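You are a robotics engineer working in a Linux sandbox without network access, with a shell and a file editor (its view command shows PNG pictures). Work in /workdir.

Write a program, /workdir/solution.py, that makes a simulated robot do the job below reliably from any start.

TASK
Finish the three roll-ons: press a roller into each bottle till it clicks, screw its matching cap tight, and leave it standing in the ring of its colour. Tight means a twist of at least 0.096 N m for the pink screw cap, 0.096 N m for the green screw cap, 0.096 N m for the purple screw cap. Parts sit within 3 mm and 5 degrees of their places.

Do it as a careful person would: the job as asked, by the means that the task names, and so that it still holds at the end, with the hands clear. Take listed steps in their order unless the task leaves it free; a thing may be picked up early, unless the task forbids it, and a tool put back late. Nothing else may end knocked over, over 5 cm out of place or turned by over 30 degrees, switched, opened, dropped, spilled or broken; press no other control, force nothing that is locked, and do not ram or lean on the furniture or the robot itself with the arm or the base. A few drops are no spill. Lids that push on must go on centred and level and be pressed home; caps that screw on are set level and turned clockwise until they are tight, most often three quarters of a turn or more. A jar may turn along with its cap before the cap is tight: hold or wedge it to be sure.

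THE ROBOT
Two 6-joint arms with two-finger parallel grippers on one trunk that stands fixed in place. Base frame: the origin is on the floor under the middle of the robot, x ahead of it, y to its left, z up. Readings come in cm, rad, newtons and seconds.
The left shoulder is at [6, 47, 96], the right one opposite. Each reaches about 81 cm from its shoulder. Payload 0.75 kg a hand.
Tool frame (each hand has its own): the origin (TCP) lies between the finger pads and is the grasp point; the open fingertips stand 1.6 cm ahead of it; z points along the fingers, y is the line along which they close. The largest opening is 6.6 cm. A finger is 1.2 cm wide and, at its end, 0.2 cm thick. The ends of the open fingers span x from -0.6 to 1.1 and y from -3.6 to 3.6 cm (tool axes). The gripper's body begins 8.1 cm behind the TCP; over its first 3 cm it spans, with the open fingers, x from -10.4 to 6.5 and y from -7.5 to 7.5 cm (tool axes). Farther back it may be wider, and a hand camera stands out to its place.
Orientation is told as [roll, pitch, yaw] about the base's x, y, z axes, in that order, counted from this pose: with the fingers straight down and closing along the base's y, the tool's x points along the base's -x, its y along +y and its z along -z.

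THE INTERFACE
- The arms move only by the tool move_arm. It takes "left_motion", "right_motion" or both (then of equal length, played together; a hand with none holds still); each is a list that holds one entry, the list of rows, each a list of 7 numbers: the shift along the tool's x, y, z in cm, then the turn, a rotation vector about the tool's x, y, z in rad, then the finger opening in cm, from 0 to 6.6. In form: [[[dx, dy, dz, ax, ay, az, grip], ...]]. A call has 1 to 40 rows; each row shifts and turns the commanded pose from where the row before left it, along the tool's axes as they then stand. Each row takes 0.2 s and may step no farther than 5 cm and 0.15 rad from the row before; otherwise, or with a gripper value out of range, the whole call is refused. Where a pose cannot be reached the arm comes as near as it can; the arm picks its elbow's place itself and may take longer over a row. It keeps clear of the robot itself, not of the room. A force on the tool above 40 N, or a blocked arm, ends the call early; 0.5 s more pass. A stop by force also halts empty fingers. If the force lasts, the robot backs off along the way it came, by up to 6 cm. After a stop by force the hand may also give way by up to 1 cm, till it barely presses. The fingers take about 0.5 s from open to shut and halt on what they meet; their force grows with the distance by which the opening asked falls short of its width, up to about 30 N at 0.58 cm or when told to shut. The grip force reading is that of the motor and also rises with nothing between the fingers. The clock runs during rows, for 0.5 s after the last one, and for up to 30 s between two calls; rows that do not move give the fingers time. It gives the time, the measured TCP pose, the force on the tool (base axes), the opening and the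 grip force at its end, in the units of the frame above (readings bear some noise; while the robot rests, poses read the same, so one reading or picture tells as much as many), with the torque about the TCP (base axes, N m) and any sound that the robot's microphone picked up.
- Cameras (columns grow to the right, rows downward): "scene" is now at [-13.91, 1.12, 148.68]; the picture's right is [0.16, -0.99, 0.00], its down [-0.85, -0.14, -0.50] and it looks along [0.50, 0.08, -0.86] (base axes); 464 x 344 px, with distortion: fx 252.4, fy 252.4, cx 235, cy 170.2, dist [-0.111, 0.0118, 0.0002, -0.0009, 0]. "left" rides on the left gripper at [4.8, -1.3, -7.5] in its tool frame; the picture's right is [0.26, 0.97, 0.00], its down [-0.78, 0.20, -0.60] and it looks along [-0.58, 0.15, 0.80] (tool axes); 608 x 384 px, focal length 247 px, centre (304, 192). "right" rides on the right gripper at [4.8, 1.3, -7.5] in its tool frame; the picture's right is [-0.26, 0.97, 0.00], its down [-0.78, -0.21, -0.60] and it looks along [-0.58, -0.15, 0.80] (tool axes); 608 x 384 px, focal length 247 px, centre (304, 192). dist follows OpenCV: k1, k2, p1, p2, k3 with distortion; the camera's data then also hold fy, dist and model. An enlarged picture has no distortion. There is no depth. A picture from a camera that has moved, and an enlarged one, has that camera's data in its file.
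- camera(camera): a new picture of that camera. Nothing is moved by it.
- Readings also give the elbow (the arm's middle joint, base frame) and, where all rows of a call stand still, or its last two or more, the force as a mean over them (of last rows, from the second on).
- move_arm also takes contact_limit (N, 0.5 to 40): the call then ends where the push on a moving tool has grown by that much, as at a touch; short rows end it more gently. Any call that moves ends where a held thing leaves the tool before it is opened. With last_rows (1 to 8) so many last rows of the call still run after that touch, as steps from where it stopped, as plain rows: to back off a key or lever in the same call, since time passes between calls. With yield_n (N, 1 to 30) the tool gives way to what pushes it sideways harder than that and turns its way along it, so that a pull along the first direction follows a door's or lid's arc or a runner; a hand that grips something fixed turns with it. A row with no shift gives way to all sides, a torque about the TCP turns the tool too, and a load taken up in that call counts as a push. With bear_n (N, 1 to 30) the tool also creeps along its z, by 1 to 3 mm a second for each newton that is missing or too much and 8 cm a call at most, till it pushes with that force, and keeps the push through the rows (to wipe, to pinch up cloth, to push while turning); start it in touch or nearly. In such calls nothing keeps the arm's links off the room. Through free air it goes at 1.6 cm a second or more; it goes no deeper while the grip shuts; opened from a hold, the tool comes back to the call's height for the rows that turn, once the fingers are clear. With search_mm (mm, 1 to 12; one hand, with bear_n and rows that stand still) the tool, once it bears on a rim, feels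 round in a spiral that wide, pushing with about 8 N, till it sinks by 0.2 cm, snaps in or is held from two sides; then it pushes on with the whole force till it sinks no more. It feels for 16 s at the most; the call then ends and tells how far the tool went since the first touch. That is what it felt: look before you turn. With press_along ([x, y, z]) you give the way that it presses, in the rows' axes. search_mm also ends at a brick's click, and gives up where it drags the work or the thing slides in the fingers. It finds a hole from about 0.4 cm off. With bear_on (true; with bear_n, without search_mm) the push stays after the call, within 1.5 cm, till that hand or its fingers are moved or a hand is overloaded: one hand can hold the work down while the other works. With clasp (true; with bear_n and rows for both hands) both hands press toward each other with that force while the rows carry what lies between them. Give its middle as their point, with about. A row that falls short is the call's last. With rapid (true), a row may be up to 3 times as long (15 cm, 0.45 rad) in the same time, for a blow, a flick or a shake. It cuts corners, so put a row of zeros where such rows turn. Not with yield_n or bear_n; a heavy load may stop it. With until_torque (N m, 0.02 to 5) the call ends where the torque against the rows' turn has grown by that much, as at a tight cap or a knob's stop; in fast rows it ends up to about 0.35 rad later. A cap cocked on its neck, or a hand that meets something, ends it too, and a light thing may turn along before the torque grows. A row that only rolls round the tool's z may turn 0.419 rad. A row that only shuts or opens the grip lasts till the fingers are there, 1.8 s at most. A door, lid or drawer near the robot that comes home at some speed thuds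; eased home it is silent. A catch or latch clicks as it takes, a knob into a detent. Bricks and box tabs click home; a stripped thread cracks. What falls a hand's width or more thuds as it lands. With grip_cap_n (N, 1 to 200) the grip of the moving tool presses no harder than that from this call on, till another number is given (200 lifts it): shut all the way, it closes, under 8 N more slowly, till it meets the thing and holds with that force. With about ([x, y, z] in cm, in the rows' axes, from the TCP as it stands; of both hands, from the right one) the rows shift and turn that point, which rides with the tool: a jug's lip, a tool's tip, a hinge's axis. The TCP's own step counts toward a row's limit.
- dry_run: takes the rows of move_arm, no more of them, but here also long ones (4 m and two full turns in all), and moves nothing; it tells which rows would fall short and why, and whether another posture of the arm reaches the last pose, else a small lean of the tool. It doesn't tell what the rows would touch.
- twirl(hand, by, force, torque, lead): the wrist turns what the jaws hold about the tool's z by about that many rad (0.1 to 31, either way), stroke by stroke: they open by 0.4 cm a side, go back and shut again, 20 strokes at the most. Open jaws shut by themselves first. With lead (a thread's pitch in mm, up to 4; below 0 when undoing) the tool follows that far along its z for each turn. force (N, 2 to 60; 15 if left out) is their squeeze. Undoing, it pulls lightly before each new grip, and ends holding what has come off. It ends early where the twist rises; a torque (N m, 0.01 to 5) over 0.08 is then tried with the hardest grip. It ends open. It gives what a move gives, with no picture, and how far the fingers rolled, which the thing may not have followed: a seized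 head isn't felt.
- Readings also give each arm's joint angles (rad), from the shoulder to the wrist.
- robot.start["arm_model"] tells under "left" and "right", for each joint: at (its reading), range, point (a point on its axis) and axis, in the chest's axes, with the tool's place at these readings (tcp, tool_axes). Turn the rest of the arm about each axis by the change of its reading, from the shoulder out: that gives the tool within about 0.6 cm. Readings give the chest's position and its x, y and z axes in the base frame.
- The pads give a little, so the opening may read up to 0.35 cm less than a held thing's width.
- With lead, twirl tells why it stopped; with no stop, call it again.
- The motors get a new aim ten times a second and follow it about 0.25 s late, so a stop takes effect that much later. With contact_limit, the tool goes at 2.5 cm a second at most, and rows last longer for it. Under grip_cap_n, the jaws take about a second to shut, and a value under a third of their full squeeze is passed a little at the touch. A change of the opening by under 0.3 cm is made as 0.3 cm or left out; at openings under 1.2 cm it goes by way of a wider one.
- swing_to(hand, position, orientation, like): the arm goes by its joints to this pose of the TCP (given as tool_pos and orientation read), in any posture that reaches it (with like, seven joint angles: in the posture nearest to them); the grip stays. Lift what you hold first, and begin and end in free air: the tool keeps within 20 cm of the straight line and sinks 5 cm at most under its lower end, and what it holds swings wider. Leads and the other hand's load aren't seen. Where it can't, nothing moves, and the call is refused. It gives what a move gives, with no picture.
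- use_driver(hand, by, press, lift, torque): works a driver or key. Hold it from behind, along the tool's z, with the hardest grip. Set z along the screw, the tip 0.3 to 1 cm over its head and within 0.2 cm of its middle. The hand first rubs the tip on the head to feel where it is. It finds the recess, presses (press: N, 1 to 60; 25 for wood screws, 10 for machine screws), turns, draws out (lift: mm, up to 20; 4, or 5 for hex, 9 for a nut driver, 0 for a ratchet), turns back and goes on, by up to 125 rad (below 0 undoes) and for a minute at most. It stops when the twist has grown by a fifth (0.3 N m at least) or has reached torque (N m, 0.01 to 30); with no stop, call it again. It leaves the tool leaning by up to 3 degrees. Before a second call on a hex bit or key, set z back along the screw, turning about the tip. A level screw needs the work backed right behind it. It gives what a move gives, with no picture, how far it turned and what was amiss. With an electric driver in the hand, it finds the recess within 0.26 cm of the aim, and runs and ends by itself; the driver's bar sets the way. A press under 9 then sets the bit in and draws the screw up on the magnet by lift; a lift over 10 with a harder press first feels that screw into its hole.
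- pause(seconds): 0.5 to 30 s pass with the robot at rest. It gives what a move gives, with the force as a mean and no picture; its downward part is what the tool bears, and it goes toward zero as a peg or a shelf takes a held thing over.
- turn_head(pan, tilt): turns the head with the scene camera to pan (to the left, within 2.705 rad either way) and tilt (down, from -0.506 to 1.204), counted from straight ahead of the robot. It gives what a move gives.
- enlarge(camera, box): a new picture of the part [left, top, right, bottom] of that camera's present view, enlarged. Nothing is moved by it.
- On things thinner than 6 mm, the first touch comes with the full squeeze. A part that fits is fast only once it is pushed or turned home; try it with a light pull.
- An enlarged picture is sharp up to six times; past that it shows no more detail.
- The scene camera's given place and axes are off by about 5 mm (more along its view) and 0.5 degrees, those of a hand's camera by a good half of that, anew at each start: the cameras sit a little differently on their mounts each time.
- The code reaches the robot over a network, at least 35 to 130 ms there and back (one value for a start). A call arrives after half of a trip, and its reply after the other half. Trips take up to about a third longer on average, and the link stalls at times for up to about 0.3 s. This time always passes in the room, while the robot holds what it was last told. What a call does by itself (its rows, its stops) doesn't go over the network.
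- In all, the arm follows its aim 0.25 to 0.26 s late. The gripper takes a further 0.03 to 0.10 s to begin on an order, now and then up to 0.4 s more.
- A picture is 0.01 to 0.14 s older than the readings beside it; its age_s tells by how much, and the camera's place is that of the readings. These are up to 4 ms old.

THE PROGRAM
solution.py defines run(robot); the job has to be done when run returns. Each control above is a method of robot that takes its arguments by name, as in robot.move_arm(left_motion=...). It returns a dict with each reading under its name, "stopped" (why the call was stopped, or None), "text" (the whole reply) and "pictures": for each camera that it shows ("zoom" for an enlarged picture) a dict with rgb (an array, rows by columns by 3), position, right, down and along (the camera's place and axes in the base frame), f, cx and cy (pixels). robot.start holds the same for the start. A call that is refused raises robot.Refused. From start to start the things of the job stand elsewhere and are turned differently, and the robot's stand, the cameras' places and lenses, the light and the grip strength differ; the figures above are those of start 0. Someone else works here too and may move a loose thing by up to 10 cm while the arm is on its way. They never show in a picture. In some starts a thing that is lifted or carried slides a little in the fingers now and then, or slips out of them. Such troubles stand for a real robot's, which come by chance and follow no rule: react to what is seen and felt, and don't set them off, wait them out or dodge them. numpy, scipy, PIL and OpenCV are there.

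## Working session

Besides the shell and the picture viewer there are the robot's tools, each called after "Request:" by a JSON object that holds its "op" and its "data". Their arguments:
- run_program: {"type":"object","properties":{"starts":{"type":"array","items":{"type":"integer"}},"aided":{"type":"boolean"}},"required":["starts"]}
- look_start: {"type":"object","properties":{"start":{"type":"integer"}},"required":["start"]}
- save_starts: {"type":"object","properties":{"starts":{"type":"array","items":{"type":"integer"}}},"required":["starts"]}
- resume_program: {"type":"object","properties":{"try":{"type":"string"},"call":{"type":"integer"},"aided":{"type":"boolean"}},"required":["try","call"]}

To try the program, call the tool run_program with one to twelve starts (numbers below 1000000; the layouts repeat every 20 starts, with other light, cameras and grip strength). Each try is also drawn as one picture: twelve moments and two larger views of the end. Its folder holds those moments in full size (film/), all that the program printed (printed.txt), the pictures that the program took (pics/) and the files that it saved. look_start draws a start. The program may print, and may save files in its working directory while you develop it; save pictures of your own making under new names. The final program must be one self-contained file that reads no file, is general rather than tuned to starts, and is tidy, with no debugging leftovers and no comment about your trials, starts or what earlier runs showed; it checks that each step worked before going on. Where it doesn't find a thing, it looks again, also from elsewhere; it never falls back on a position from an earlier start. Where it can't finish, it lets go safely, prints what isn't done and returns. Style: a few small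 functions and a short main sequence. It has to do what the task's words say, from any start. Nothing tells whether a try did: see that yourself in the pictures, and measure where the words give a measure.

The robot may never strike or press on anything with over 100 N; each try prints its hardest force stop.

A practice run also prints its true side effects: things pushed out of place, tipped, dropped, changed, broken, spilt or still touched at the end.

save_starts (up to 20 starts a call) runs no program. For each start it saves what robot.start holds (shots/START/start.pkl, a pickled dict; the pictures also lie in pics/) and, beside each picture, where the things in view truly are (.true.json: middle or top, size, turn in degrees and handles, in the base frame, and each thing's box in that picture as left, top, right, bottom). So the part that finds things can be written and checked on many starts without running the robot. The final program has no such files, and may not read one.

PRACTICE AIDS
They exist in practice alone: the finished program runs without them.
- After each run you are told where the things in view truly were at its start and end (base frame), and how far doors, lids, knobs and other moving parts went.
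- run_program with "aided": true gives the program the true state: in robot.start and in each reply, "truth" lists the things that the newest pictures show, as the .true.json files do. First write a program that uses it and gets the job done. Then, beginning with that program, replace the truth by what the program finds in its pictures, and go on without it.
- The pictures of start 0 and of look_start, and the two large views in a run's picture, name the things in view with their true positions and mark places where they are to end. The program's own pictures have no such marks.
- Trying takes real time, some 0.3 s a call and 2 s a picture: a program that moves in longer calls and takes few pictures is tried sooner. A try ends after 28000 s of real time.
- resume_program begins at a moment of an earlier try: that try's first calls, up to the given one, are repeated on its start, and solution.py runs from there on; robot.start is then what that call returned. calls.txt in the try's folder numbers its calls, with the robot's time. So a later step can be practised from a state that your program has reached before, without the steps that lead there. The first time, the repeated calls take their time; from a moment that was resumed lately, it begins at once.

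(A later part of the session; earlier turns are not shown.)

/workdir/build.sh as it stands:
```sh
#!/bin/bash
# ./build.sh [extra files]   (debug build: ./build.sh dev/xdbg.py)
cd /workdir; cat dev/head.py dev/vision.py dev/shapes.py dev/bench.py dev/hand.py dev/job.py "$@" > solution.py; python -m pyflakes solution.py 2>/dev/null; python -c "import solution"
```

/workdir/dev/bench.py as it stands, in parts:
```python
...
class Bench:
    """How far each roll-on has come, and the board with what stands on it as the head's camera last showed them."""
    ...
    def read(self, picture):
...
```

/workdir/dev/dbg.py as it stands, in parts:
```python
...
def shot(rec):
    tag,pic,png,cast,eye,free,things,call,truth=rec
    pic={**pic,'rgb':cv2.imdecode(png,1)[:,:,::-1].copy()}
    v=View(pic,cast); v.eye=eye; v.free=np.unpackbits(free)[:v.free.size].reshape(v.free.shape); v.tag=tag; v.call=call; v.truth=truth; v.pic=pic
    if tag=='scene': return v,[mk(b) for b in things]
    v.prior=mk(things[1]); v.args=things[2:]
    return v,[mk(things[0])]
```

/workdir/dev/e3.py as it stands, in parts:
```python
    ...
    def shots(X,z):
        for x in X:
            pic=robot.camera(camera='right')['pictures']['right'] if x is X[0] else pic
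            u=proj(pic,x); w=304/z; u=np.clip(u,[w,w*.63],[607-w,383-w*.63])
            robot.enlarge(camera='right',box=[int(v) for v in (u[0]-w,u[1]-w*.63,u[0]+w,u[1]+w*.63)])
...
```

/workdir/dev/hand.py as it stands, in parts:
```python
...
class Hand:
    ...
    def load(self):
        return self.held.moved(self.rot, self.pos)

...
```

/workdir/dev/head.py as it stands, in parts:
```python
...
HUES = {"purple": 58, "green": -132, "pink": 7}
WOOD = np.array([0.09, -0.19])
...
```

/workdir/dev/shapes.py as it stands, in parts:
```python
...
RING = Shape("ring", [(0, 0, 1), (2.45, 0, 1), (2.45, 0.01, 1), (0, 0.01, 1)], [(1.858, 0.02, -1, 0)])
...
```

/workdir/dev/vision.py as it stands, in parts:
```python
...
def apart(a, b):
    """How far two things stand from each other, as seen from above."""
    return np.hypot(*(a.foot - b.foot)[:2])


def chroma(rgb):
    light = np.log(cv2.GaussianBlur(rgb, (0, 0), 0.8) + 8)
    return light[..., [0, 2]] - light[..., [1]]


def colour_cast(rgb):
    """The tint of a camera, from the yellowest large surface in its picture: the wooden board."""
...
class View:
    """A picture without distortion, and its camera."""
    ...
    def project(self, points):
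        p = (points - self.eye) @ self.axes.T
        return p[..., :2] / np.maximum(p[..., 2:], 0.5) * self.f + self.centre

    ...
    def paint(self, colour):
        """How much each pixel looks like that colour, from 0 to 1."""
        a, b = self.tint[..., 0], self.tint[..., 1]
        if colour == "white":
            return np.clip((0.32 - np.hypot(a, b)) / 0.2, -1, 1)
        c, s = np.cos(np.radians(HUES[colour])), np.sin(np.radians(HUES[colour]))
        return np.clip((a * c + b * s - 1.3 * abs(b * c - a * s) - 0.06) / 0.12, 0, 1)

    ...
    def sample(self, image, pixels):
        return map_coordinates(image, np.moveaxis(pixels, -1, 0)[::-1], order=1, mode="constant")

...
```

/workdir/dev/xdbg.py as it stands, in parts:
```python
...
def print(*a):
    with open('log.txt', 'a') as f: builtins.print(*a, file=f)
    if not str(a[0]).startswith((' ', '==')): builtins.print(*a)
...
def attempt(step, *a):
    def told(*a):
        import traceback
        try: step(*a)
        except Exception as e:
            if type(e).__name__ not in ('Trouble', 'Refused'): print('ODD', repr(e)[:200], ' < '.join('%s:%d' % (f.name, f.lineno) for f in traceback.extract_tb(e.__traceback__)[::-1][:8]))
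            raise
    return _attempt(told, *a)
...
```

Request:
{"op": "save_starts", "data": {"starts": [1020,1021,1022,1023,1024,1025,1026,1027,1028,1029,1030,1031,1032,1033,1034,1035,1036,1037,1038,1039]}}

```text
shots/1020: start.pkl, pics/000_scene.true.json, pics/000_right.true.json, pics/000_left.true.json
shots/1021: start.pkl, pics/000_scene.true.json, pics/000_right.true.json, pics/000_left.true.json
shots/1022: start.pkl, pics/000_scene.true.json, pics/000_right.true.json, pics/000_left.true.json
shots/1023: start.pkl, pics/000_scene.true.json, pics/000_right.true.json, pics/000_left.true.json
shots/1024: start.pkl, pics/000_scene.true.json, pics/000_right.true.json, pics/000_left.true.json
shots/1025: start.pkl, pics/000_scene.true.json, pics/000_right.true.json, pics/000_left.true.json
shots/1026: start.pkl, pics/000_scene.true.json, pics/000_right.true.json, pics/000_left.true.json
shots/1027: start.pkl, pics/000_scene.true.json, pics/000_right.true.json, pics/000_left.true.json
shots/1028: start.pkl, pics/000_scene.true.json, pics/000_right.true.json, pics/000_left.true.json
shots/1029: start.pkl, pics/000_scene.true.json, pics/000_right.true.json, pics/000_left.true.json
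shots/1030: start.pkl, pics/000_scene.true.json, pics/000_right.true.json, pics/000_left.true.json
shots/1031: start.pkl, pics/000_scene.true.json, pics/000_right.true.json, pics/000_left.true.json
shots/1032: start.pkl, pics/000_scene.true.json, pics/000_right.true.json, pics/000_left.true.json
shots/1033: start.pkl, pics/000_scene.true.json, pics/000_right.true.json, pics/000_left.true.json
shots/1034: start.pkl, pics/000_scene.true.json, pics/000_right.true.json, pics/000_left.true.json
shots/1035: start.pkl, pics/000_scene.true.json, pics/000_right.true.json, pics/000_left.true.json
shots/1036: start.pkl, pics/000_scene.true.json, pics/000_right.true.json, pics/000_left.true.json
shots/1037: start.pkl, pics/000_scene.true.json, pics/000_right.true.json, pics/000_left.true.json
shots/1038: start.pkl, pics/000_scene.true.json, pics/000_right.true.json, pics/000_left.true.json
shots/1039: start.pkl, pics/000_scene.true.json, pics/000_right.true.json, pics/000_left.true.json
```

Request:
{"op": "save_starts", "data": {"starts": [1040,1041,1042,1043,1044,1045,1046,1047,1048,1049,1050,1051,1052,1053,1054,1055,1056,1057,1058,1059]}}

```text
shots/1040: start.pkl, pics/000_scene.true.json, pics/000_right.true.json, pics/000_left.true.json
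shots/1041: start.pkl, pics/000_scene.true.json, pics/000_right.true.json, pics/000_left.true.json
shots/1042: start.pkl, pics/000_scene.true.json, pics/000_right.true.json, pics/000_left.true.json
shots/1043: start.pkl, pics/000_scene.true.json, pics/000_right.true.json, pics/000_left.true.json
shots/1044: start.pkl, pics/000_scene.true.json, pics/000_right.true.json, pics/000_left.true.json
shots/1045: start.pkl, pics/000_scene.true.json, pics/000_right.true.json, pics/000_left.true.json
shots/1046: start.pkl, pics/000_scene.true.json, pics/000_right.true.json, pics/000_left.true.json
shots/1047: start.pkl, pics/000_scene.true.json, pics/000_right.true.json, pics/000_left.true.json
shots/1048: start.pkl, pics/000_scene.true.json, pics/000_right.true.json, pics/000_left.true.json
shots/1049: start.pkl, pics/000_scene.true.json, pics/000_right.true.json, pics/000_left.true.json
shots/1050: start.pkl, pics/000_scene.true.json, pics/000_right.true.json, pics/000_left.true.json
shots/1051: start.pkl, pics/000_scene.true.json, pics/000_right.true.json, pics/000_left.true.json
shots/1052: start.pkl, pics/000_scene.true.json, pics/000_right.true.json, pics/000_left.true.json
shots/1053: start.pkl, pics/000_scene.true.json, pics/000_right.true.json, pics/000_left.true.json
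shots/1054: start.pkl, pics/000_scene.true.json, pics/000_right.true.json, pics/000_left.true.json
shots/1055: start.pkl, pics/000_scene.true.json, pics/000_right.true.json, pics/000_left.true.json
shots/1056: start.pkl, pics/000_scene.true.json, pics/000_right.true.json, pics/000_left.true.json
shots/1057: start.pkl, pics/000_scene.true.json, pics/000_right.true.json, pics/000_left.true.json
shots/1058: start.pkl, pics/000_scene.true.json, pics/000_right.true.json, pics/000_left.true.json
shots/1059: start.pkl, pics/000_scene.true.json, pics/000_right.true.json, pics/000_left.true.json
```

Request:
{"op": "save_starts", "data": {"starts": [1060,1061,1062,1063,1064,1065,1066,1067,1068,1069,1070,1071,1072,1073,1074,1075,1076,1077,1078,1079]}}

```text
shots/1060: start.pkl, pics/000_scene.true.json, pics/000_right.true.json, pics/000_left.true.json
shots/1061: start.pkl, pics/000_scene.true.json, pics/000_right.true.json, pics/000_left.true.json
shots/1062: start.pkl, pics/000_scene.true.json, pics/000_right.true.json, pics/000_left.true.json
shots/1063: start.pkl, pics/000_scene.true.json, pics/000_right.true.json, pics/000_left.true.json
shots/1064: start.pkl, pics/000_scene.true.json, pics/000_right.true.json, pics/000_left.true.json
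shots/1065: start.pkl, pics/000_scene.true.json, pics/000_right.true.json, pics/000_left.true.json
shots/1066: start.pkl, pics/000_scene.true.json, pics/000_right.true.json, pics/000_left.true.json
shots/1067: start.pkl, pics/000_scene.true.json, pics/000_right.true.json, pics/000_left.true.json
shots/1068: start.pkl, pics/000_scene.true.json, pics/000_right.true.json, pics/000_left.true.json
shots/1069: start.pkl, pics/000_scene.true.json, pics/000_right.true.json, pics/000_left.true.json
shots/1070: start.pkl, pics/000_scene.true.json, pics/000_right.true.json, pics/000_left.true.json
shots/1071: start.pkl, pics/000_scene.true.json, pics/000_right.true.json, pics/000_left.true.json
shots/1072: start.pkl, pics/000_scene.true.json, pics/000_right.true.json, pics/000_left.true.json
shots/1073: start.pkl, pics/000_scene.true.json, pics/000_right.true.json, pics/000_left.true.json
shots/1074: start.pkl, pics/000_scene.true.json, pics/000_right.true.json, pics/000_left.true.json
shots/1075: start.pkl, pics/000_scene.true.json, pics/000_right.true.json, pics/000_left.true.json
shots/1076: start.pkl, pics/000_scene.true.json, pics/000_right.true.json, pics/000_left.true.json
shots/1077: start.pkl, pics/000_scene.true.json, pics/000_right.true.json, pics/000_left.true.json
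shots/1078: start.pkl, pics/000_scene.true.json, pics/000_right.true.json, pics/000_left.true.json
shots/1079: start.pkl, pics/000_scene.true.json, pics/000_right.true.json, pics/000_left.true.json
```

Request:
{"op": "save_starts", "data": {"starts": [1080,1081,1082,1083,1084,1085,1086,1087,1088,1089,1090,1091,1092,1093,1094,1095,1096,1097,1098,1099]}}

```text
shots/1080: start.pkl, pics/000_scene.true.json, pics/000_right.true.json, pics/000_left.true.json
shots/1081: start.pkl, pics/000_scene.true.json, pics/000_right.true.json, pics/000_left.true.json
shots/1082: start.pkl, pics/000_scene.true.json, pics/000_right.true.json, pics/000_left.true.json
shots/1083: start.pkl, pics/000_scene.true.json, pics/000_right.true.json, pics/000_left.true.json
shots/1084: start.pkl, pics/000_scene.true.json, pics/000_right.true.json, pics/000_left.true.json
shots/1085: start.pkl, pics/000_scene.true.json, pics/000_right.true.json, pics/000_left.true.json
shots/1086: start.pkl, pics/000_scene.true.json, pics/000_right.true.json, pics/000_left.true.json
shots/1087: start.pkl, pics/000_scene.true.json, pics/000_right.true.json, pics/000_left.true.json
shots/1088: start.pkl, pics/000_scene.true.json, pics/000_right.true.json, pics/000_left.true.json
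shots/1089: start.pkl, pics/000_scene.true.json, pics/000_right.true.json, pics/000_left.true.json
shots/1090: start.pkl, pics/000_scene.true.json, pics/000_right.true.json, pics/000_left.true.json
shots/1091: start.pkl, pics/000_scene.true.json, pics/000_right.true.json, pics/000_left.true.json
shots/1092: start.pkl, pics/000_scene.true.json, pics/000_right.true.json, pics/000_left.true.json
shots/1093: start.pkl, pics/000_scene.true.json, pics/000_right.true.json, pics/000_left.true.json
shots/1094: start.pkl, pics/000_scene.true.json, pics/000_right.true.json, pics/000_left.true.json
shots/1095: start.pkl, pics/000_scene.true.json, pics/000_right.true.json, pics/000_left.true.json
shots/1096: start.pkl, pics/000_scene.true.json, pics/000_right.true.json, pics/000_left.true.json
shots/1097: start.pkl, pics/000_scene.true.json, pics/000_right.true.json, pics/000_left.true.json
shots/1098: start.pkl, pics/000_scene.true.json, pics/000_right.true.json, pics/000_left.true.json
shots/1099: start.pkl, pics/000_scene.true.json, pics/000_right.true.json, pics/000_left.true.json
```

```bash
cd /workdir && cat > tmp/q2.py <<'E'
for f in 'head vision shapes bench dbg'.split(): exec(open(f'dev/{f}.py').read())
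rows=[]
for d in sorted(glob.glob('shots/*'),key=lambda d:int(d[6:])):
    s=pickle.load(open(d+'/start.pkl','rb')); r=[int(d[6:])]
    for cam in ('scene','left','right'):
        rgb=s['pictures'][cam]['rgb']
        try:
            c=colour_cast(rgb); wood=(np.linalg.norm(chroma(rgb.astype(np.float32))-c-WOOD,axis=2)<0.06)&(rgb.max(2)>60)
            r+=[*c,np.median(rgb[wood][:,0]),np.median(rgb[wood][:,1])]
        except Exception as e: r+=[np.nan]*4
    rows.append(r)
R=np.array(rows); np.save('tmp/q2.npy',R)
for k,n in enumerate('sa sb sR sG la lb lR lG'.split(),1):
    o=np.argsort(R[:,k]); print(n,np.nanpercentile(R[:,k],[0,5,50,95,100]),'low',R[o[:5],0].astype(int),'high',R[o[::-1][:7],0].astype(int))
print(R[R[:,0]==12])
E
python tmp/q2.py
```

```text
sa [-0.09 -0.04  0.01  0.06  0.16] low [1028 1086 1022 1093    1] high [  17    8 1081 1044    3 1056 1024]
sb [-0.07 -0.03  0.01  0.06  0.08] low [  17 1044 1081 1066 1002] high [1093 1035 1028 1064 1067 1039 1012]
sR [171. 185. 221. 252. 255.] low [1055 1071 1049    1 1035] high [1026 1086 1006   12 1048 1085 1080]
sG [153.   165.95 198.   234.   245.  ] low [1071 1044 1055   17 1049] high [1086 1048 1075 1089 1080 1085   12]
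la [-0.11 -0.04  0.01  0.05  0.1 ] low [1011 1052   12 1033 1063] high [1085 1004 1050 1081 1037 1022 1005]
lb [-0.08 -0.04  0.    0.05  0.19] low [1060 1037    2 1075 1085] high [1052 1035   12 1033 1076 1069 1067]
lR [157.   173.95 207.   246.2  255.  ] low [1047 1020 1056    8 1051] high [1008 1017 1080 1052 1072 1026 1085]
lG [135.   156.9  185.25 222.15 254.  ] low [1047 1020    8 1051 1056] high [1052 1017 1008 1080 1033 1026 1072]
[[ 12.    -0.02   0.02 253.   234.    -0.07   0.07 179.   175.     0.05   0.01 210.   181.  ]]
```

```bash
cd /workdir && python - <<'E'
import cv2,numpy as np
def im(n,c):
    a=cv2.imread(f'shots/{n}/pics/000_{c}.png'); a=cv2.resize(a,(400,280),interpolation=cv2.INTER_AREA); cv2.putText(a,f'{n} {c}',(4,16),0,.55,(0,0,255),2); return a
rows=[[im(n,'scene') for n in (1086,1048,1075,1089)],[im(n,'scene') for n in (1071,17,1044,1055)],[im(n,'left') for n in (1052,1017,1008,1047)]]
cv2.imwrite('tmp/a.png',np.vstack([np.hstack(r) for r in rows]))
E
```

```text
(no output)
```

View /workdir/tmp/a.png

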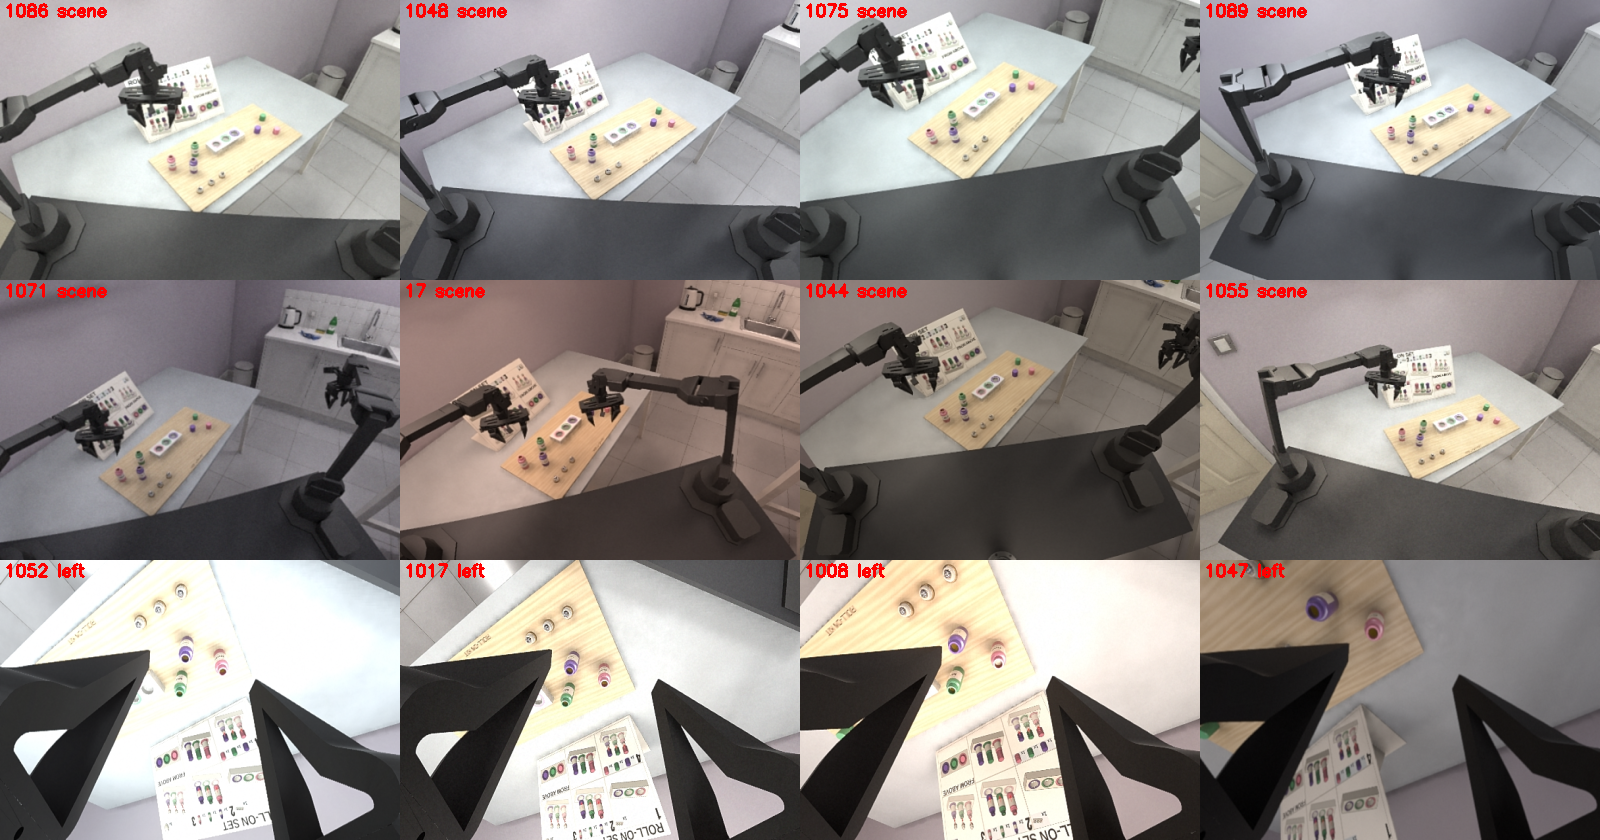

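Request:
{"op": "run_program", "data": {"starts": [1086,1048,1075,1089,1026,1071], "aided": true}}

```text
start 1086: the program ran to its end; ended at 11 s after 11 calls; force stops 0; side effects: none; picture: runs/051_start1086/film.png
truly, at the start (base frame, cm): counter stand middle [56.9, -4.8, 76.2], turned -46.0 degrees; rose bottle middle [40.3, 16.0, 78.7], turned -46.0 degrees; mint bottle middle [48.2, 7.8, 78.7], turned -46.0 degrees; lavender bottle middle [39.5, 7.4, 78.7], turned -46.0 degrees; roller middle [30.1, 4.2, 76.4], turned -46.0 degrees; pink screw cap middle [64.9, -28.2, 76.6], turned -46.0 degrees; roller middle [34.0, 0.2, 76.4], turned -46.0 degrees; green screw cap middle [74.2, -22.7, 76.6], turned -46.0 degrees; roller middle [37.8, -3.7, 76.4], turned -46.0 degrees; purple screw cap middle [64.7, -19.4, 76.6], turned -46.0 degrees
truly, at the end (base frame, cm): counter stand middle [56.9, -4.8, 76.2], turned -46.0 degrees; rose bottle middle [40.3, 16.0, 78.7], turned -46.0 degrees; mint bottle middle [48.2, 7.8, 78.7], turned -46.0 degrees; lavender bottle middle [39.5, 7.4, 78.7], turned -46.0 degrees; roller middle [30.1, 4.2, 76.4], turned -46.0 degrees; pink screw cap middle [64.9, -28.2, 76.6], turned -46.0 degrees; roller middle [34.0, 0.2, 76.4], turned -46.0 degrees; green screw cap middle [74.2, -22.7, 76.6], turned -46.0 degrees; roller middle [37.8, -3.7, 76.4], turned -46.0 degrees; purple screw cap middle [64.7, -19.4, 76.6], turned -46.0 degrees
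G 0 OPEpu 0.41 OPEgr 0.41 OPEpi 0.49 CAPpu 0.92 CAPgr 0.98 CAPpi 0.90 RINpu 0.50 RINgr 0.35 RINpi 0.15 CUPwh 0.27 CUPwh 0.25 CUPwh 0.24 level 74.4
G 1 OPEpu 0.46 OPEgr 0.41 OPEpi 0.49 CAPpu 0.95 CAPgr 0.98 CAPpi 0.89 RINpu 0.54 RINgr 0.40 RINpi 0.14 CUPwh 0.27 CUPwh 0.27 CUPwh 0.26 level 74.2
G 2 OPEpu 0.41 OPEgr 0.43 OPEpi 0.49 CAPpu 0.91 CAPgr 0.96 CAPpi 0.85 RINpu 0.46 RINgr 0.34 RINpi 0.13 CUPwh 0.27 CUPwh 0.25 CUPwh 0.25 level 74.3

start 1048: the program ran to its end; ended at 11 s after 11 calls; force stops 0; side effects: none; picture: runs/051_start1048/film.png
truly, at the start (base frame, cm): counter stand middle [56.9, -3.9, 76.2], turned -47.0 degrees; rose bottle middle [40.8, 17.3, 78.7], turned -47.0 degrees; mint bottle middle [48.5, 8.9, 78.7], turned -47.0 degrees; lavender bottle middle [39.8, 8.7, 78.7], turned -47.0 degrees; roller middle [30.4, 5.7, 76.4], turned -47.0 degrees; pink screw cap middle [64.4, -27.5, 76.6], turned -47.0 degrees; roller middle [34.1, 1.7, 76.4], turned -47.0 degrees; green screw cap middle [73.8, -22.2, 76.6], turned -47.0 degrees; roller middle [37.8, -2.4, 76.4], turned -47.0 degrees; purple screw cap middle [64.4, -18.7, 76.6], turned -47.0 degrees; roll-on leaflet middle [70.4, 24.8, 87.3], turned -42.0 degrees; roll-on kit board middle [54.3, -6.2, 74.9], turned -47.0 degrees
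truly, at the end (base frame, cm): counter stand middle [56.9, -3.9, 76.2], turned -47.0 degrees; rose bottle middle [40.8, 17.3, 78.7], turned -47.0 degrees; mint bottle middle [48.5, 8.9, 78.7], turned -47.0 degrees; lavender bottle middle [39.8, 8.7, 78.7], turned -47.0 degrees; roller middle [30.4, 5.7, 76.4], turned -47.0 degrees; pink screw cap middle [64.4, -27.5, 76.6], turned -47.0 degrees; roller middle [34.1, 1.7, 76.4], turned -47.0 degrees; green screw cap middle [73.8, -22.2, 76.6], turned -47.0 degrees; roller middle [37.8, -2.4, 76.4], turned -47.0 degrees; purple screw cap middle [64.4, -18.7, 76.6], turned -47.0 degrees
G 0 OPEpu 0.46 OPEgr 0.48 OPEpi 0.49 CAPpu 0.95 CAPgr 0.97 CAPpi 0.93 RINpu 0.53 RINgr 0.44 RINpi 0.41 CUPwh 0.28 CUPwh 0.28 CUPwh 0.27 level 74.9
G 1 OPEpu 0.53 OPEgr 0.44 OPEpi 0.50 CAPpu 0.97 CAPgr 0.99 CAPpi 0.87 RINpu 0.61 RINgr 0.58 RINpi 0.38 CUPwh 0.29 CUPwh 0.28 CUPwh 0.27 level 74.8
G 2 OPEpu 0.49 OPEgr 0.45 OPEpi 0.48 CAPpu 0.97 CAPgr 0.98 CAPpi 0.87 RINpu 0.53 RINgr 0.44 RINpi 0.39 CUPwh 0.28 CUPwh 0.27 CUPwh 0.23 level 74.9

start 1075: the program ran to its end; ended at 11 s after 11 calls; force stops 0; side effects: none; picture: runs/051_start1075/film.png
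truly, at the start (base frame, cm): counter stand middle [56.3, -4.7, 76.2], turned -48.0 degrees; rose bottle middle [40.3, 16.6, 78.7], turned -48.0 degrees; mint bottle middle [48.1, 8.1, 78.7], turned -48.0 degrees; lavender bottle middle [39.4, 8.0, 78.7], turned -48.0 degrees; roller middle [29.9, 5.0, 76.4], turned -48.0 degrees; pink screw cap middle [63.8, -28.4, 76.6], turned -48.0 degrees; roller middle [33.6, 0.9, 76.4], turned -48.0 degrees; green screw cap middle [73.2, -23.2, 76.6], turned -48.0 degrees; roller middle [37.3, -3.1, 76.4], turned -48.0 degrees; purple screw cap middle [63.8, -19.5, 76.6], turned -48.0 degrees
truly, at the end (base frame, cm): counter stand middle [56.3, -4.7, 76.2], turned -48.0 degrees; rose bottle middle [40.3, 16.6, 78.7], turned -48.0 degrees; mint bottle middle [48.1, 8.1, 78.7], turned -48.0 degrees; lavender bottle middle [39.4, 8.0, 78.7], turned -48.0 degrees; roller middle [29.9, 5.0, 76.4], turned -48.0 degrees; pink screw cap middle [63.8, -28.4, 76.6], turned -48.0 degrees; roller middle [33.6, 0.9, 76.4], turned -48.0 degrees; green screw cap middle [73.2, -23.2, 76.6], turned -48.0 degrees; roller middle [37.3, -3.1, 76.4], turned -48.0 degrees; purple screw cap middle [63.8, -19.5, 76.6], turned -48.0 degrees
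G 0 OPEpu 0.44 OPEgr 0.44 OPEpi 0.46 CAPpu 0.95 CAPgr 0.98 CAPpi 0.85 RINpu 0.54 RINgr 0.40 RINpi 0.17 CUPwh 0.29 CUPwh 0.22 CUPwh 0.21 level 75.3
G 1 OPEpu 0.45 OPEgr 0.45 OPEpi 0.48 CAPpu 0.95 CAPgr 0.99 CAPpi 0.95 RINpu 0.76 RINgr 0.48 RINpi 0.16 CUPwh 0.32 CUPwh 0.26 CUPwh 0.25 level 75.5
G 2 OPEpu 0.44 OPEgr 0.44 OPEpi 0.46 CAPpu 0.93 CAPgr 0.98 CAPpi 0.88 RINpu 0.62 RINgr 0.31 RINpi 0.18 CUPwh 0.26 CUPwh 0.26 CUPwh 0.23 level 75.3

start 1089: the program ran to its end; ended at 11 s after 11 calls; force stops 0; side effects: none; picture: runs/051_start1089/film.png
truly, at the start (base frame, cm): counter stand middle [55.8, -5.1, 76.2], turned -46.0 degrees; rose bottle middle [39.2, 15.7, 78.7], turned -46.0 degrees; mint bottle middle [47.2, 7.4, 78.7], turned -46.0 degrees; lavender bottle middle [38.5, 7.1, 78.7], turned -46.0 degrees; roller middle [29.1, 3.8, 76.4], turned -46.0 degrees; pink screw cap middle [64.0, -28.5, 76.6], turned -46.0 degrees; roller middle [32.9, -0.1, 76.4], turned -46.0 degrees; green screw cap middle [73.3, -23.0, 76.6], turned -46.0 degrees; roller middle [36.8, -4.1, 76.4], turned -46.0 degrees; purple screw cap middle [63.8, -19.7, 76.6], turned -46.0 degrees; roll-on kit board middle [53.3, -7.5, 74.9], turned -46.0 degrees
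truly, at the end (base frame, cm): counter stand middle [55.8, -5.1, 76.2], turned -46.0 degrees; rose bottle middle [39.2, 15.7, 78.7], turned -46.0 degrees; mint bottle middle [47.2, 7.4, 78.7], turned -46.0 degrees; lavender bottle middle [38.5, 7.1, 78.7], turned -46.0 degrees; roller middle [29.1, 3.8, 76.4], turned -46.0 degrees; pink screw cap middle [64.0, -28.5, 76.6], turned -46.0 degrees; roller middle [32.9, -0.1, 76.4], turned -46.0 degrees; green screw cap middle [73.3, -23.0, 76.6], turned -46.0 degrees; roller middle [36.8, -4.1, 76.4], turned -46.0 degrees; purple screw cap middle [63.8, -19.7, 76.6], turned -46.0 degrees
G 0 OPEpu 0.47 OPEgr 0.44 OPEpi 0.45 CAPpu 0.95 CAPgr 0.96 CAPpi 0.91 RINpu 0.51 RINgr 0.44 RINpi 0.42 CUPwh 0.27 CUPwh 0.26 CUPwh 0.23 level 76.3
G 1 OPEpu 0.46 OPEgr 0.44 OPEpi 0.50 CAPpu 0.98 CAPgr 0.97 CAPpi 0.79 RINpu 0.64 RINgr 0.50 RINpi 0.36 CUPwh 0.30 CUPwh 0.28 CUPwh 0.25 level 76.6
G 2 OPEpu 0.42 OPEgr 0.46 OPEpi 0.47 CAPpu 0.95 CAPgr 0.96 CAPpi 0.89 RINpu 0.54 RINgr 0.48 RINpi 0.31 CUPwh 0.27 CUPwh 0.24 CUPwh 0.23 level 76.5

start 1026: the program ran to its end; ended at 11 s after 11 calls; force stops 0; side effects: none; picture: runs/051_start1026/film.png
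truly, at the start (base frame, cm): counter stand middle [56.9, -4.8, 76.2], turned -46.0 degrees; rose bottle middle [40.3, 16.0, 78.7], turned -46.0 degrees; mint bottle middle [48.2, 7.8, 78.7], turned -46.0 degrees; lavender bottle middle [39.5, 7.4, 78.7], turned -46.0 degrees; roller middle [30.1, 4.2, 76.4], turned -46.0 degrees; pink screw cap middle [64.9, -28.2, 76.6], turned -46.0 degrees; roller middle [34.0, 0.2, 76.4], turned -46.0 degrees; green screw cap middle [74.2, -22.7, 76.6], turned -46.0 degrees; roller middle [37.8, -3.7, 76.4], turned -46.0 degrees; purple screw cap middle [64.7, -19.4, 76.6], turned -46.0 degrees; roll-on kit board middle [54.4, -7.2, 74.9], turned -46.0 degrees
truly, at the end (base frame, cm): counter stand middle [56.9, -4.8, 76.2], turned -46.0 degrees; rose bottle middle [40.3, 16.0, 78.7], turned -46.0 degrees; mint bottle middle [48.2, 7.8, 78.7], turned -46.0 degrees; lavender bottle middle [39.5, 7.4, 78.7], turned -46.0 degrees; roller middle [30.1, 4.2, 76.4], turned -46.0 degrees; pink screw cap middle [64.9, -28.2, 76.6], turned -46.0 degrees; roller middle [34.0, 0.2, 76.4], turned -46.0 degrees; green screw cap middle [74.2, -22.7, 76.6], turned -46.0 degrees; roller middle [37.8, -3.7, 76.4], turned -46.0 degrees; purple screw cap middle [64.7, -19.4, 76.6], turned -46.0 degrees
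G 0 OPEpu 0.44 OPEgr 0.42 OPEpi 0.49 CAPpu 0.94 CAPgr 0.97 CAPpi 0.95 RINpu 0.56 RINgr 0.44 RINpi 0.08 CUPwh 0.37 CUPwh 0.32 CUPwh 0.30 level 74.2
G 1 OPEpu 0.45 OPEgr 0.42 OPEpi 0.49 CAPpu 0.95 CAPgr 0.97 CAPpi 0.93 RINpu 0.65 RINgr 0.52 CUPwh 0.37 CUPwh 0.36 CUPwh 0.33 level 74.2
G 2 OPEpu 0.43 OPEgr 0.44 OPEpi 0.48 CAPpu 0.96 CAPgr 0.96 CAPpi 0.90 RINpu 0.65 RINgr 0.45 CUPwh 0.36 CUPwh 0.31 CUPwh 0.31 level 74.1

start 1071: the program ran to its end; ended at 11 s after 11 calls; force stops 0; side effects: none; picture: runs/051_start1071/film.png
truly, at the start (base frame, cm): counter stand middle [56.6, -3.8, 76.2], turned -48.0 degrees; rose bottle middle [40.8, 17.7, 78.7], turned -48.0 degrees; mint bottle middle [48.5, 9.1, 78.7], turned -48.0 degrees; lavender bottle middle [39.8, 9.1, 78.7], turned -48.0 degrees; roller middle [30.2, 6.3, 76.4], turned -48.0 degrees; pink screw cap middle [63.6, -27.6, 76.6], turned -48.0 degrees; roller middle [33.9, 2.2, 76.4], turned -48.0 degrees; green screw cap middle [73.1, -22.5, 76.6], turned -48.0 degrees; roller middle [37.5, -1.9, 76.4], turned -48.0 degrees; purple screw cap middle [63.8, -18.7, 76.6], turned -48.0 degrees; roll-on kit board middle [53.9, -6.1, 74.9], turned -48.0 degrees; roll-on leaflet middle [76.5, 20.7, 87.3], turned -40.0 degrees
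truly, at the end (base frame, cm): counter stand middle [56.6, -3.8, 76.2], turned -48.0 degrees; rose bottle middle [40.8, 17.7, 78.7], turned -48.0 degrees; mint bottle middle [48.5, 9.1, 78.7], turned -48.0 degrees; lavender bottle middle [39.8, 9.1, 78.7], turned -48.0 degrees; roller middle [30.2, 6.3, 76.4], turned -48.0 degrees; pink screw cap middle [63.6, -27.6, 76.6], turned -48.0 degrees; roller middle [33.9, 2.2, 76.4], turned -48.0 degrees; green screw cap middle [73.1, -22.5, 76.6], turned -48.0 degrees; roller middle [37.5, -1.9, 76.4], turned -48.0 degrees; purple screw cap middle [63.8, -18.7, 76.6], turned -48.0 degrees
G 0 OPEpu 0.42 OPEgr 0.49 OPEpi 0.48 CAPpu 0.96 CAPgr 0.99 CAPpi 0.90 RINpu 0.44 RINgr 0.33 RINpi 0.49 CUPwh 0.25 CUPwh 0.24 CUPwh 0.21 level 72.5
G 1 OPEpu 0.43 OPEgr 0.45 OPEpi 0.51 CAPpu 0.95 CAPgr 0.97 CAPpi 0.87 RINpu 0.50 RINgr 0.37 RINpi 0.51 CUPwh 0.24 CUPwh 0.24 CUPwh 0.22 level 72.5
G 2 OPEpu 0.41 OPEgr 0.51 OPEpi 0.50 CAPpu 0.96 CAPgr 1.00 CAPpi 0.85 RINpu 0.37 RINgr 0.34 RINpi 0.47 CUPwh 0.22 CUPwh 0.22 level 72.6
```

```bash
cd /workdir && cat > tmp/q3.py <<'E'
import os; os.environ['OMP_NUM_THREADS']='1'; os.environ['OPENBLAS_NUM_THREADS']='1'
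for f in 'head vision shapes bench dbg'.split(): exec(open(f'dev/{f}.py').read())
cv2.setNumThreads(1)
from multiprocessing import Pool
rows=[]
for d in sorted(glob.glob('runs/03[4-7]_*')+glob.glob('runs/045_*')+glob.glob('runs/051_*')):
    with open(d+'/shots.pkl','rb') as f: s=pickle.load(f)
    v,T=shot(s)
    R={t.colour:t for t in T if t.shape is RING}
    g,p=R['green'],R['purple']
    a=np.linspace(0,6.28,40,endpoint=False)
    px=v.project(2*g.foot-p.foot+2.15*np.c_[np.cos(a),np.sin(a),0*a])
    t=np.array([v.sample(v.tint[...,k],px) for k in (0,1)]); c=np.array([v.sample(v.rgb[...,k],px) for k in (0,1,2)])
    o=np.argsort(-t[0])[:20]
    px=v.project(np.array([(g.foot+p.foot)/2+k*np.array([1.8,1.8,0]) for k in (1,-1)]))
    w=np.array([v.sample(v.rgb[...,k],px).mean() for k in (0,1,2)])
    rows.append((t[0][o].mean(),d[5:],t[:,o].mean(1),c[:,o].mean(1).round(),'cast',s[3],'white',w.round()))
for r in sorted(rows,key=lambda r:r[0])[:12]+sorted(rows,key=lambda r:r[0])[-4:]: print(*r[1:])
E
python tmp/q3.py
```

```text
045_start12 [0.11 0.05] [244. 210. 226.] cast [0.01 0.01] white [254. 254. 254.]
035_start37 [0.11 0.04] [245. 211. 226.] cast [0.01 0.02] white [255. 255. 255.]
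036_start41 [0.12 0.03] [249. 214. 220.] cast [ 0.01 -0.  ] white [254. 253. 253.]
051_start1026 [0.14 0.06] [244. 202. 210.] cast [ 0.02 -0.03] white [254. 254. 254.]
051_start1086 [0.14 0.05] [247. 212. 224.] cast [-0.02 -0.  ] white [254. 255. 254.]
051_start1075 [0.16 0.05] [244. 206. 222.] cast [-0.03  0.  ] white [254. 255. 255.]
035_start35 [0.16 0.04] [237. 196. 217.] cast [0.   0.05] white [250. 250. 253.]
037_start51 [0.17 0.06] [231. 198. 211.] cast [-0.04 -0.  ] white [243. 254. 255.]
037_start45 [0.17 0.06] [243. 183. 187.] cast [ 0.07 -0.04] white [253. 255. 250.]
045_start0 [0.18 0.05] [222. 176. 188.] cast [0.02 0.01] white [234. 231. 227.]
035_start36 [0.18 0.05] [244. 198. 213.] cast [-0.    0.01] white [255. 255. 254.]
051_start1048 [0.18 0.04] [240. 191. 210.] cast [0.   0.03] white [254. 253. 254.]
037_start44 [0.24 0.05] [224. 167. 187.] cast [-0.01  0.04] white [247. 250. 253.]
037_start52 [0.25 0.06] [222. 158. 168.] cast [ 0.04 -0.01] white [247. 242. 233.]
045_start9 [0.25 0.06] [197. 144. 164.] cast [0.01 0.05] white [221. 222. 225.]
035_start40 [0.26 0.07] [233. 160. 175.] cast [0.06 0.  ] white [254. 248. 241.]
```

```bash
cd /workdir && python - <<'E'
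def sub(f,a,b):
    s=open(f).read(); assert s.count(a)==1,(f,a,s.count(a)); open(f,'w').write(s.replace(a,b))
sub('dev/vision.py','''from 0 to 1."""
        a, b''','''from 0 to 1; in strong light a pale trace of it counts for more."""
        a, b''')
sub('dev/vision.py','''        return np.clip((a * c + b * s - 1.3 * abs(b * c - a * s) - 0.06) / 0.12, 0, 1)''','''        gain = np.interp(self.rgb.min(2), [170, 230, 250], [1, 3, 0]).astype(np.float32)
        return np.clip(((a * c + b * s - 1.3 * abs(b * c - a * s)) * gain - 0.06) / 0.12, 0, 1)''')
E
cat > tmp/q4.py <<'E'
import os; os.environ['OMP_NUM_THREADS']='1'; os.environ['OPENBLAS_NUM_THREADS']='1'
for f in 'head vision shapes bench dbg'.split(): exec(open(f'dev/{f}.py').read())
cv2.setNumThreads(1)
from multiprocessing import Pool
_c=View.contrast
def contrast(v,t): c=_c(v,t); t.merit=c*t.match; LOG.append(t); return c
View.contrast=contrast
LOG=[]
def job(a):
    d,gain=a
    with open(d+'/shots.pkl','rb') as f: s=pickle.load(f)
    v,T=shot(s); LOG.clear(); b=Bench()
    pic={**v.pic,'rgb':np.clip(v.pic['rgb']*gain,0,255).astype(np.uint8)}
    try: b.read(pic)
    except Exception as e: return d,gain,None,repr(e)
    m=lambda t: t.merit if t else 0
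    got=[m(x[c]) for x in (b.bottles,b.caps,b.rings) for c in HUES]+sorted([m(t) for t in b.rollers]+[0]*(3-len(b.rollers)))
    false={n:max([t.merit for t in LOG if t.shape.name==n and all(apart(t,o)>2.5 for o in b.things if o.shape.name==n)],default=0) for n in ('bottle','cap','ring','roller')}
    return d,gain,got,list(false.values()),b.level
D=sorted(glob.glob('runs/03[4-7]_*')+glob.glob('runs/045_*')+glob.glob('runs/051_*'))
B=[d for d in D if d[5:] in '045_start12 035_start37 036_start41 051_start1026 051_start1086 051_start1075 035_start35 037_start51 037_start45'.split()]
with Pool() as p: R=p.map(job,[(d,1.0) for d in D]+[(d,g) for d in B for g in (1.06,1.12)],1)
for g in (1.0,1.06,1.12):
    A=[r for r in R if r[1]==g and r[2]]
    print(g,len(A),'min',np.min([r[2] for r in A],0),'\n    med',np.median([r[2] for r in A],0),'false max',np.max([r[3] for r in A],0))
for r in R:
    if not r[2] or min(r[2])<0.19: print(r[0],r[1],np.array(r[2]),np.array(r[3]),r[4:])
E
time python tmp/q4.py
```

```text
1.0 36 min [0.31 0.31 0.44 0.78 0.86 0.82 0.3  0.08 0.23 0.19 0.2  0.22] 
    med [0.41 0.44 0.47 0.93 0.97 0.9  0.45 0.32 0.44 0.25 0.26 0.28] false max [0.17 0.2  0.05 0.07]
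1.06 9 min [0.27 0.   0.45 0.73 0.63 0.84 0.37 0.27 0.22 0.21 0.23 0.27] 
    med [0.39 0.38 0.48 0.9  0.93 0.94 0.55 0.44 0.32 0.25 0.26 0.29] false max [0.17 0.16 0.06 0.09]
1.12 9 min [0.18 0.   0.44 0.57 0.   0.88 0.29 0.15 0.11 0.2  0.24 0.25] 
    med [0.34 0.32 0.47 0.84 0.79 0.93 0.54 0.4  0.22 0.24 0.26 0.29] false max [0.16 0.44 0.07 0.09]
runs/037_start48 1.0 [0.4  0.42 0.47 0.9  0.96 0.82 0.33 0.08 0.39 0.22 0.24 0.24] [0.16 0.12 0.04 0.07] (np.float64(74.92939589730393),)
runs/037_start50 1.0 [0.41 0.43 0.48 0.91 0.96 0.91 0.33 0.21 0.43 0.19 0.2  0.22] [0.13 0.15 0.04 0.02] (np.float64(74.0575590787651),)
runs/045_start0 1.0 [0.43 0.44 0.47 0.95 0.96 0.9  0.34 0.17 0.33 0.26 0.28 0.3 ] [0.14 0.17 0.04 0.04] (np.float64(74.4921506517373),)
runs/045_start9 1.0 [0.46 0.47 0.53 0.98 0.97 0.9  0.48 0.16 0.48 0.24 0.29 0.3 ] [0.14 0.15 0.03 0.06] (np.float64(74.43261949269227),)
runs/051_start1071 1.0 [0.42 0.49 0.48 0.96 0.99 0.9  0.42 0.19 0.48 0.21 0.24 0.25] [0.14 0.17 0.04 0.06] (np.float64(72.52211869430711),)
runs/035_start37 1.12 [0.29 0.   0.49 0.73 0.56 0.95 0.41 0.32 0.21 0.24 0.24 0.27] [0.16 0.14 0.07 0.07] (np.float64(74.1632409721442),)
runs/036_start41 1.06 [0.27 0.   0.5  0.73 0.63 0.93 0.44 0.38 0.23 0.27 0.27 0.29] [0.17 0.16 0.06 0.09] (np.float64(75.57461675158618),)
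runs/036_start41 1.12 [0.18 0.   0.5  0.57 0.   0.91 0.29 0.15 0.11 0.26 0.26 0.28] [0.15 0.44 0.05 0.09] (np.float64(75.56739316947791),)
runs/045_start12 1.12 [0.33 0.25 0.47 0.78 0.68 0.95 0.37 0.36 0.16 0.23 0.24 0.25] [0.15 0.15 0.04 0.06] (np.float64(75.21894428160675),)
runs/051_start1086 1.12 [0.34 0.32 0.47 0.79 0.79 0.89 0.54 0.4  0.16 0.23 0.26 0.28] [0.16 0.14 0.04 0.06] (np.float64(74.60832232061053),)
real	0m51.980s
user	1m39.837s
sys	0m0.406s
```

```bash
cd /workdir && python - <<'E'
def sub(f,a,b):
    s=open(f).read(); assert s.count(a)==1,(f,a,s.count(a)); open(f,'w').write(s.replace(a,b))
sub('dev/vision.py','''in strong light a pale trace of it counts for more.''','''pink fades in strong light, so a pale trace counts for more.''')
sub('dev/vision.py','''[1, 3, 0]).astype(np.float32)''','''[1, 3, 0]).astype(np.float32) if colour == "pink" else 1''')
E
python tmp/q4.py
```

```text
1.0 36 min [0.31 0.31 0.44 0.78 0.86 0.82 0.34 0.31 0.23 0.19 0.2  0.22] 
    med [0.41 0.44 0.47 0.93 0.97 0.9  0.51 0.4  0.44 0.25 0.26 0.28] false max [0.17 0.17 0.05 0.07]
1.06 9 min [0.25 0.   0.45 0.73 0.63 0.84 0.36 0.27 0.22 0.21 0.23 0.27] 
    med [0.38 0.38 0.48 0.9  0.95 0.94 0.53 0.43 0.32 0.25 0.26 0.29] false max [0.17 0.16 0.06 0.09]
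1.12 9 min [0.   0.   0.44 0.56 0.   0.88 0.2  0.   0.12 0.2  0.24 0.25] 
    med [0.33 0.31 0.47 0.84 0.79 0.93 0.47 0.31 0.22 0.24 0.26 0.29] false max [0.44 0.44 0.11 0.1 ]
runs/037_start50 1.0 [0.41 0.43 0.48 0.91 0.96 0.91 0.34 0.34 0.43 0.19 0.2  0.22] [0.13 0.13 0.04 0.02] (np.float64(74.0575590787651),)
runs/035_start37 1.12 [0.27 0.   0.49 0.73 0.55 0.95 0.34 0.14 0.21 0.24 0.24 0.27] [0.15 0.14 0.07 0.07] (np.float64(74.1632409721442),)
runs/036_start41 1.06 [0.25 0.   0.5  0.73 0.63 0.93 0.36 0.27 0.22 0.27 0.27 0.29] [0.17 0.16 0.06 0.09] (np.float64(75.57461675158618),)
runs/036_start41 1.12 [0.   0.   0.5  0.56 0.   0.91 0.2  0.   0.12 0.26 0.26 0.28] [0.44 0.44 0.11 0.1 ] (np.float64(75.56739316947791),)
runs/045_start12 1.12 [0.31 0.24 0.47 0.77 0.68 0.95 0.32 0.2  0.16 0.23 0.24 0.25] [0.15 0.14 0.04 0.06] (np.float64(75.21894428160675),)
runs/051_start1086 1.12 [0.33 0.31 0.47 0.79 0.79 0.89 0.46 0.31 0.16 0.23 0.26 0.28] [0.16 0.13 0.03 0.06] (np.float64(74.60832232061053),)
```

```bash
cd /workdir && ./build.sh dev/xdbg.py
```

```text
(no output)
```

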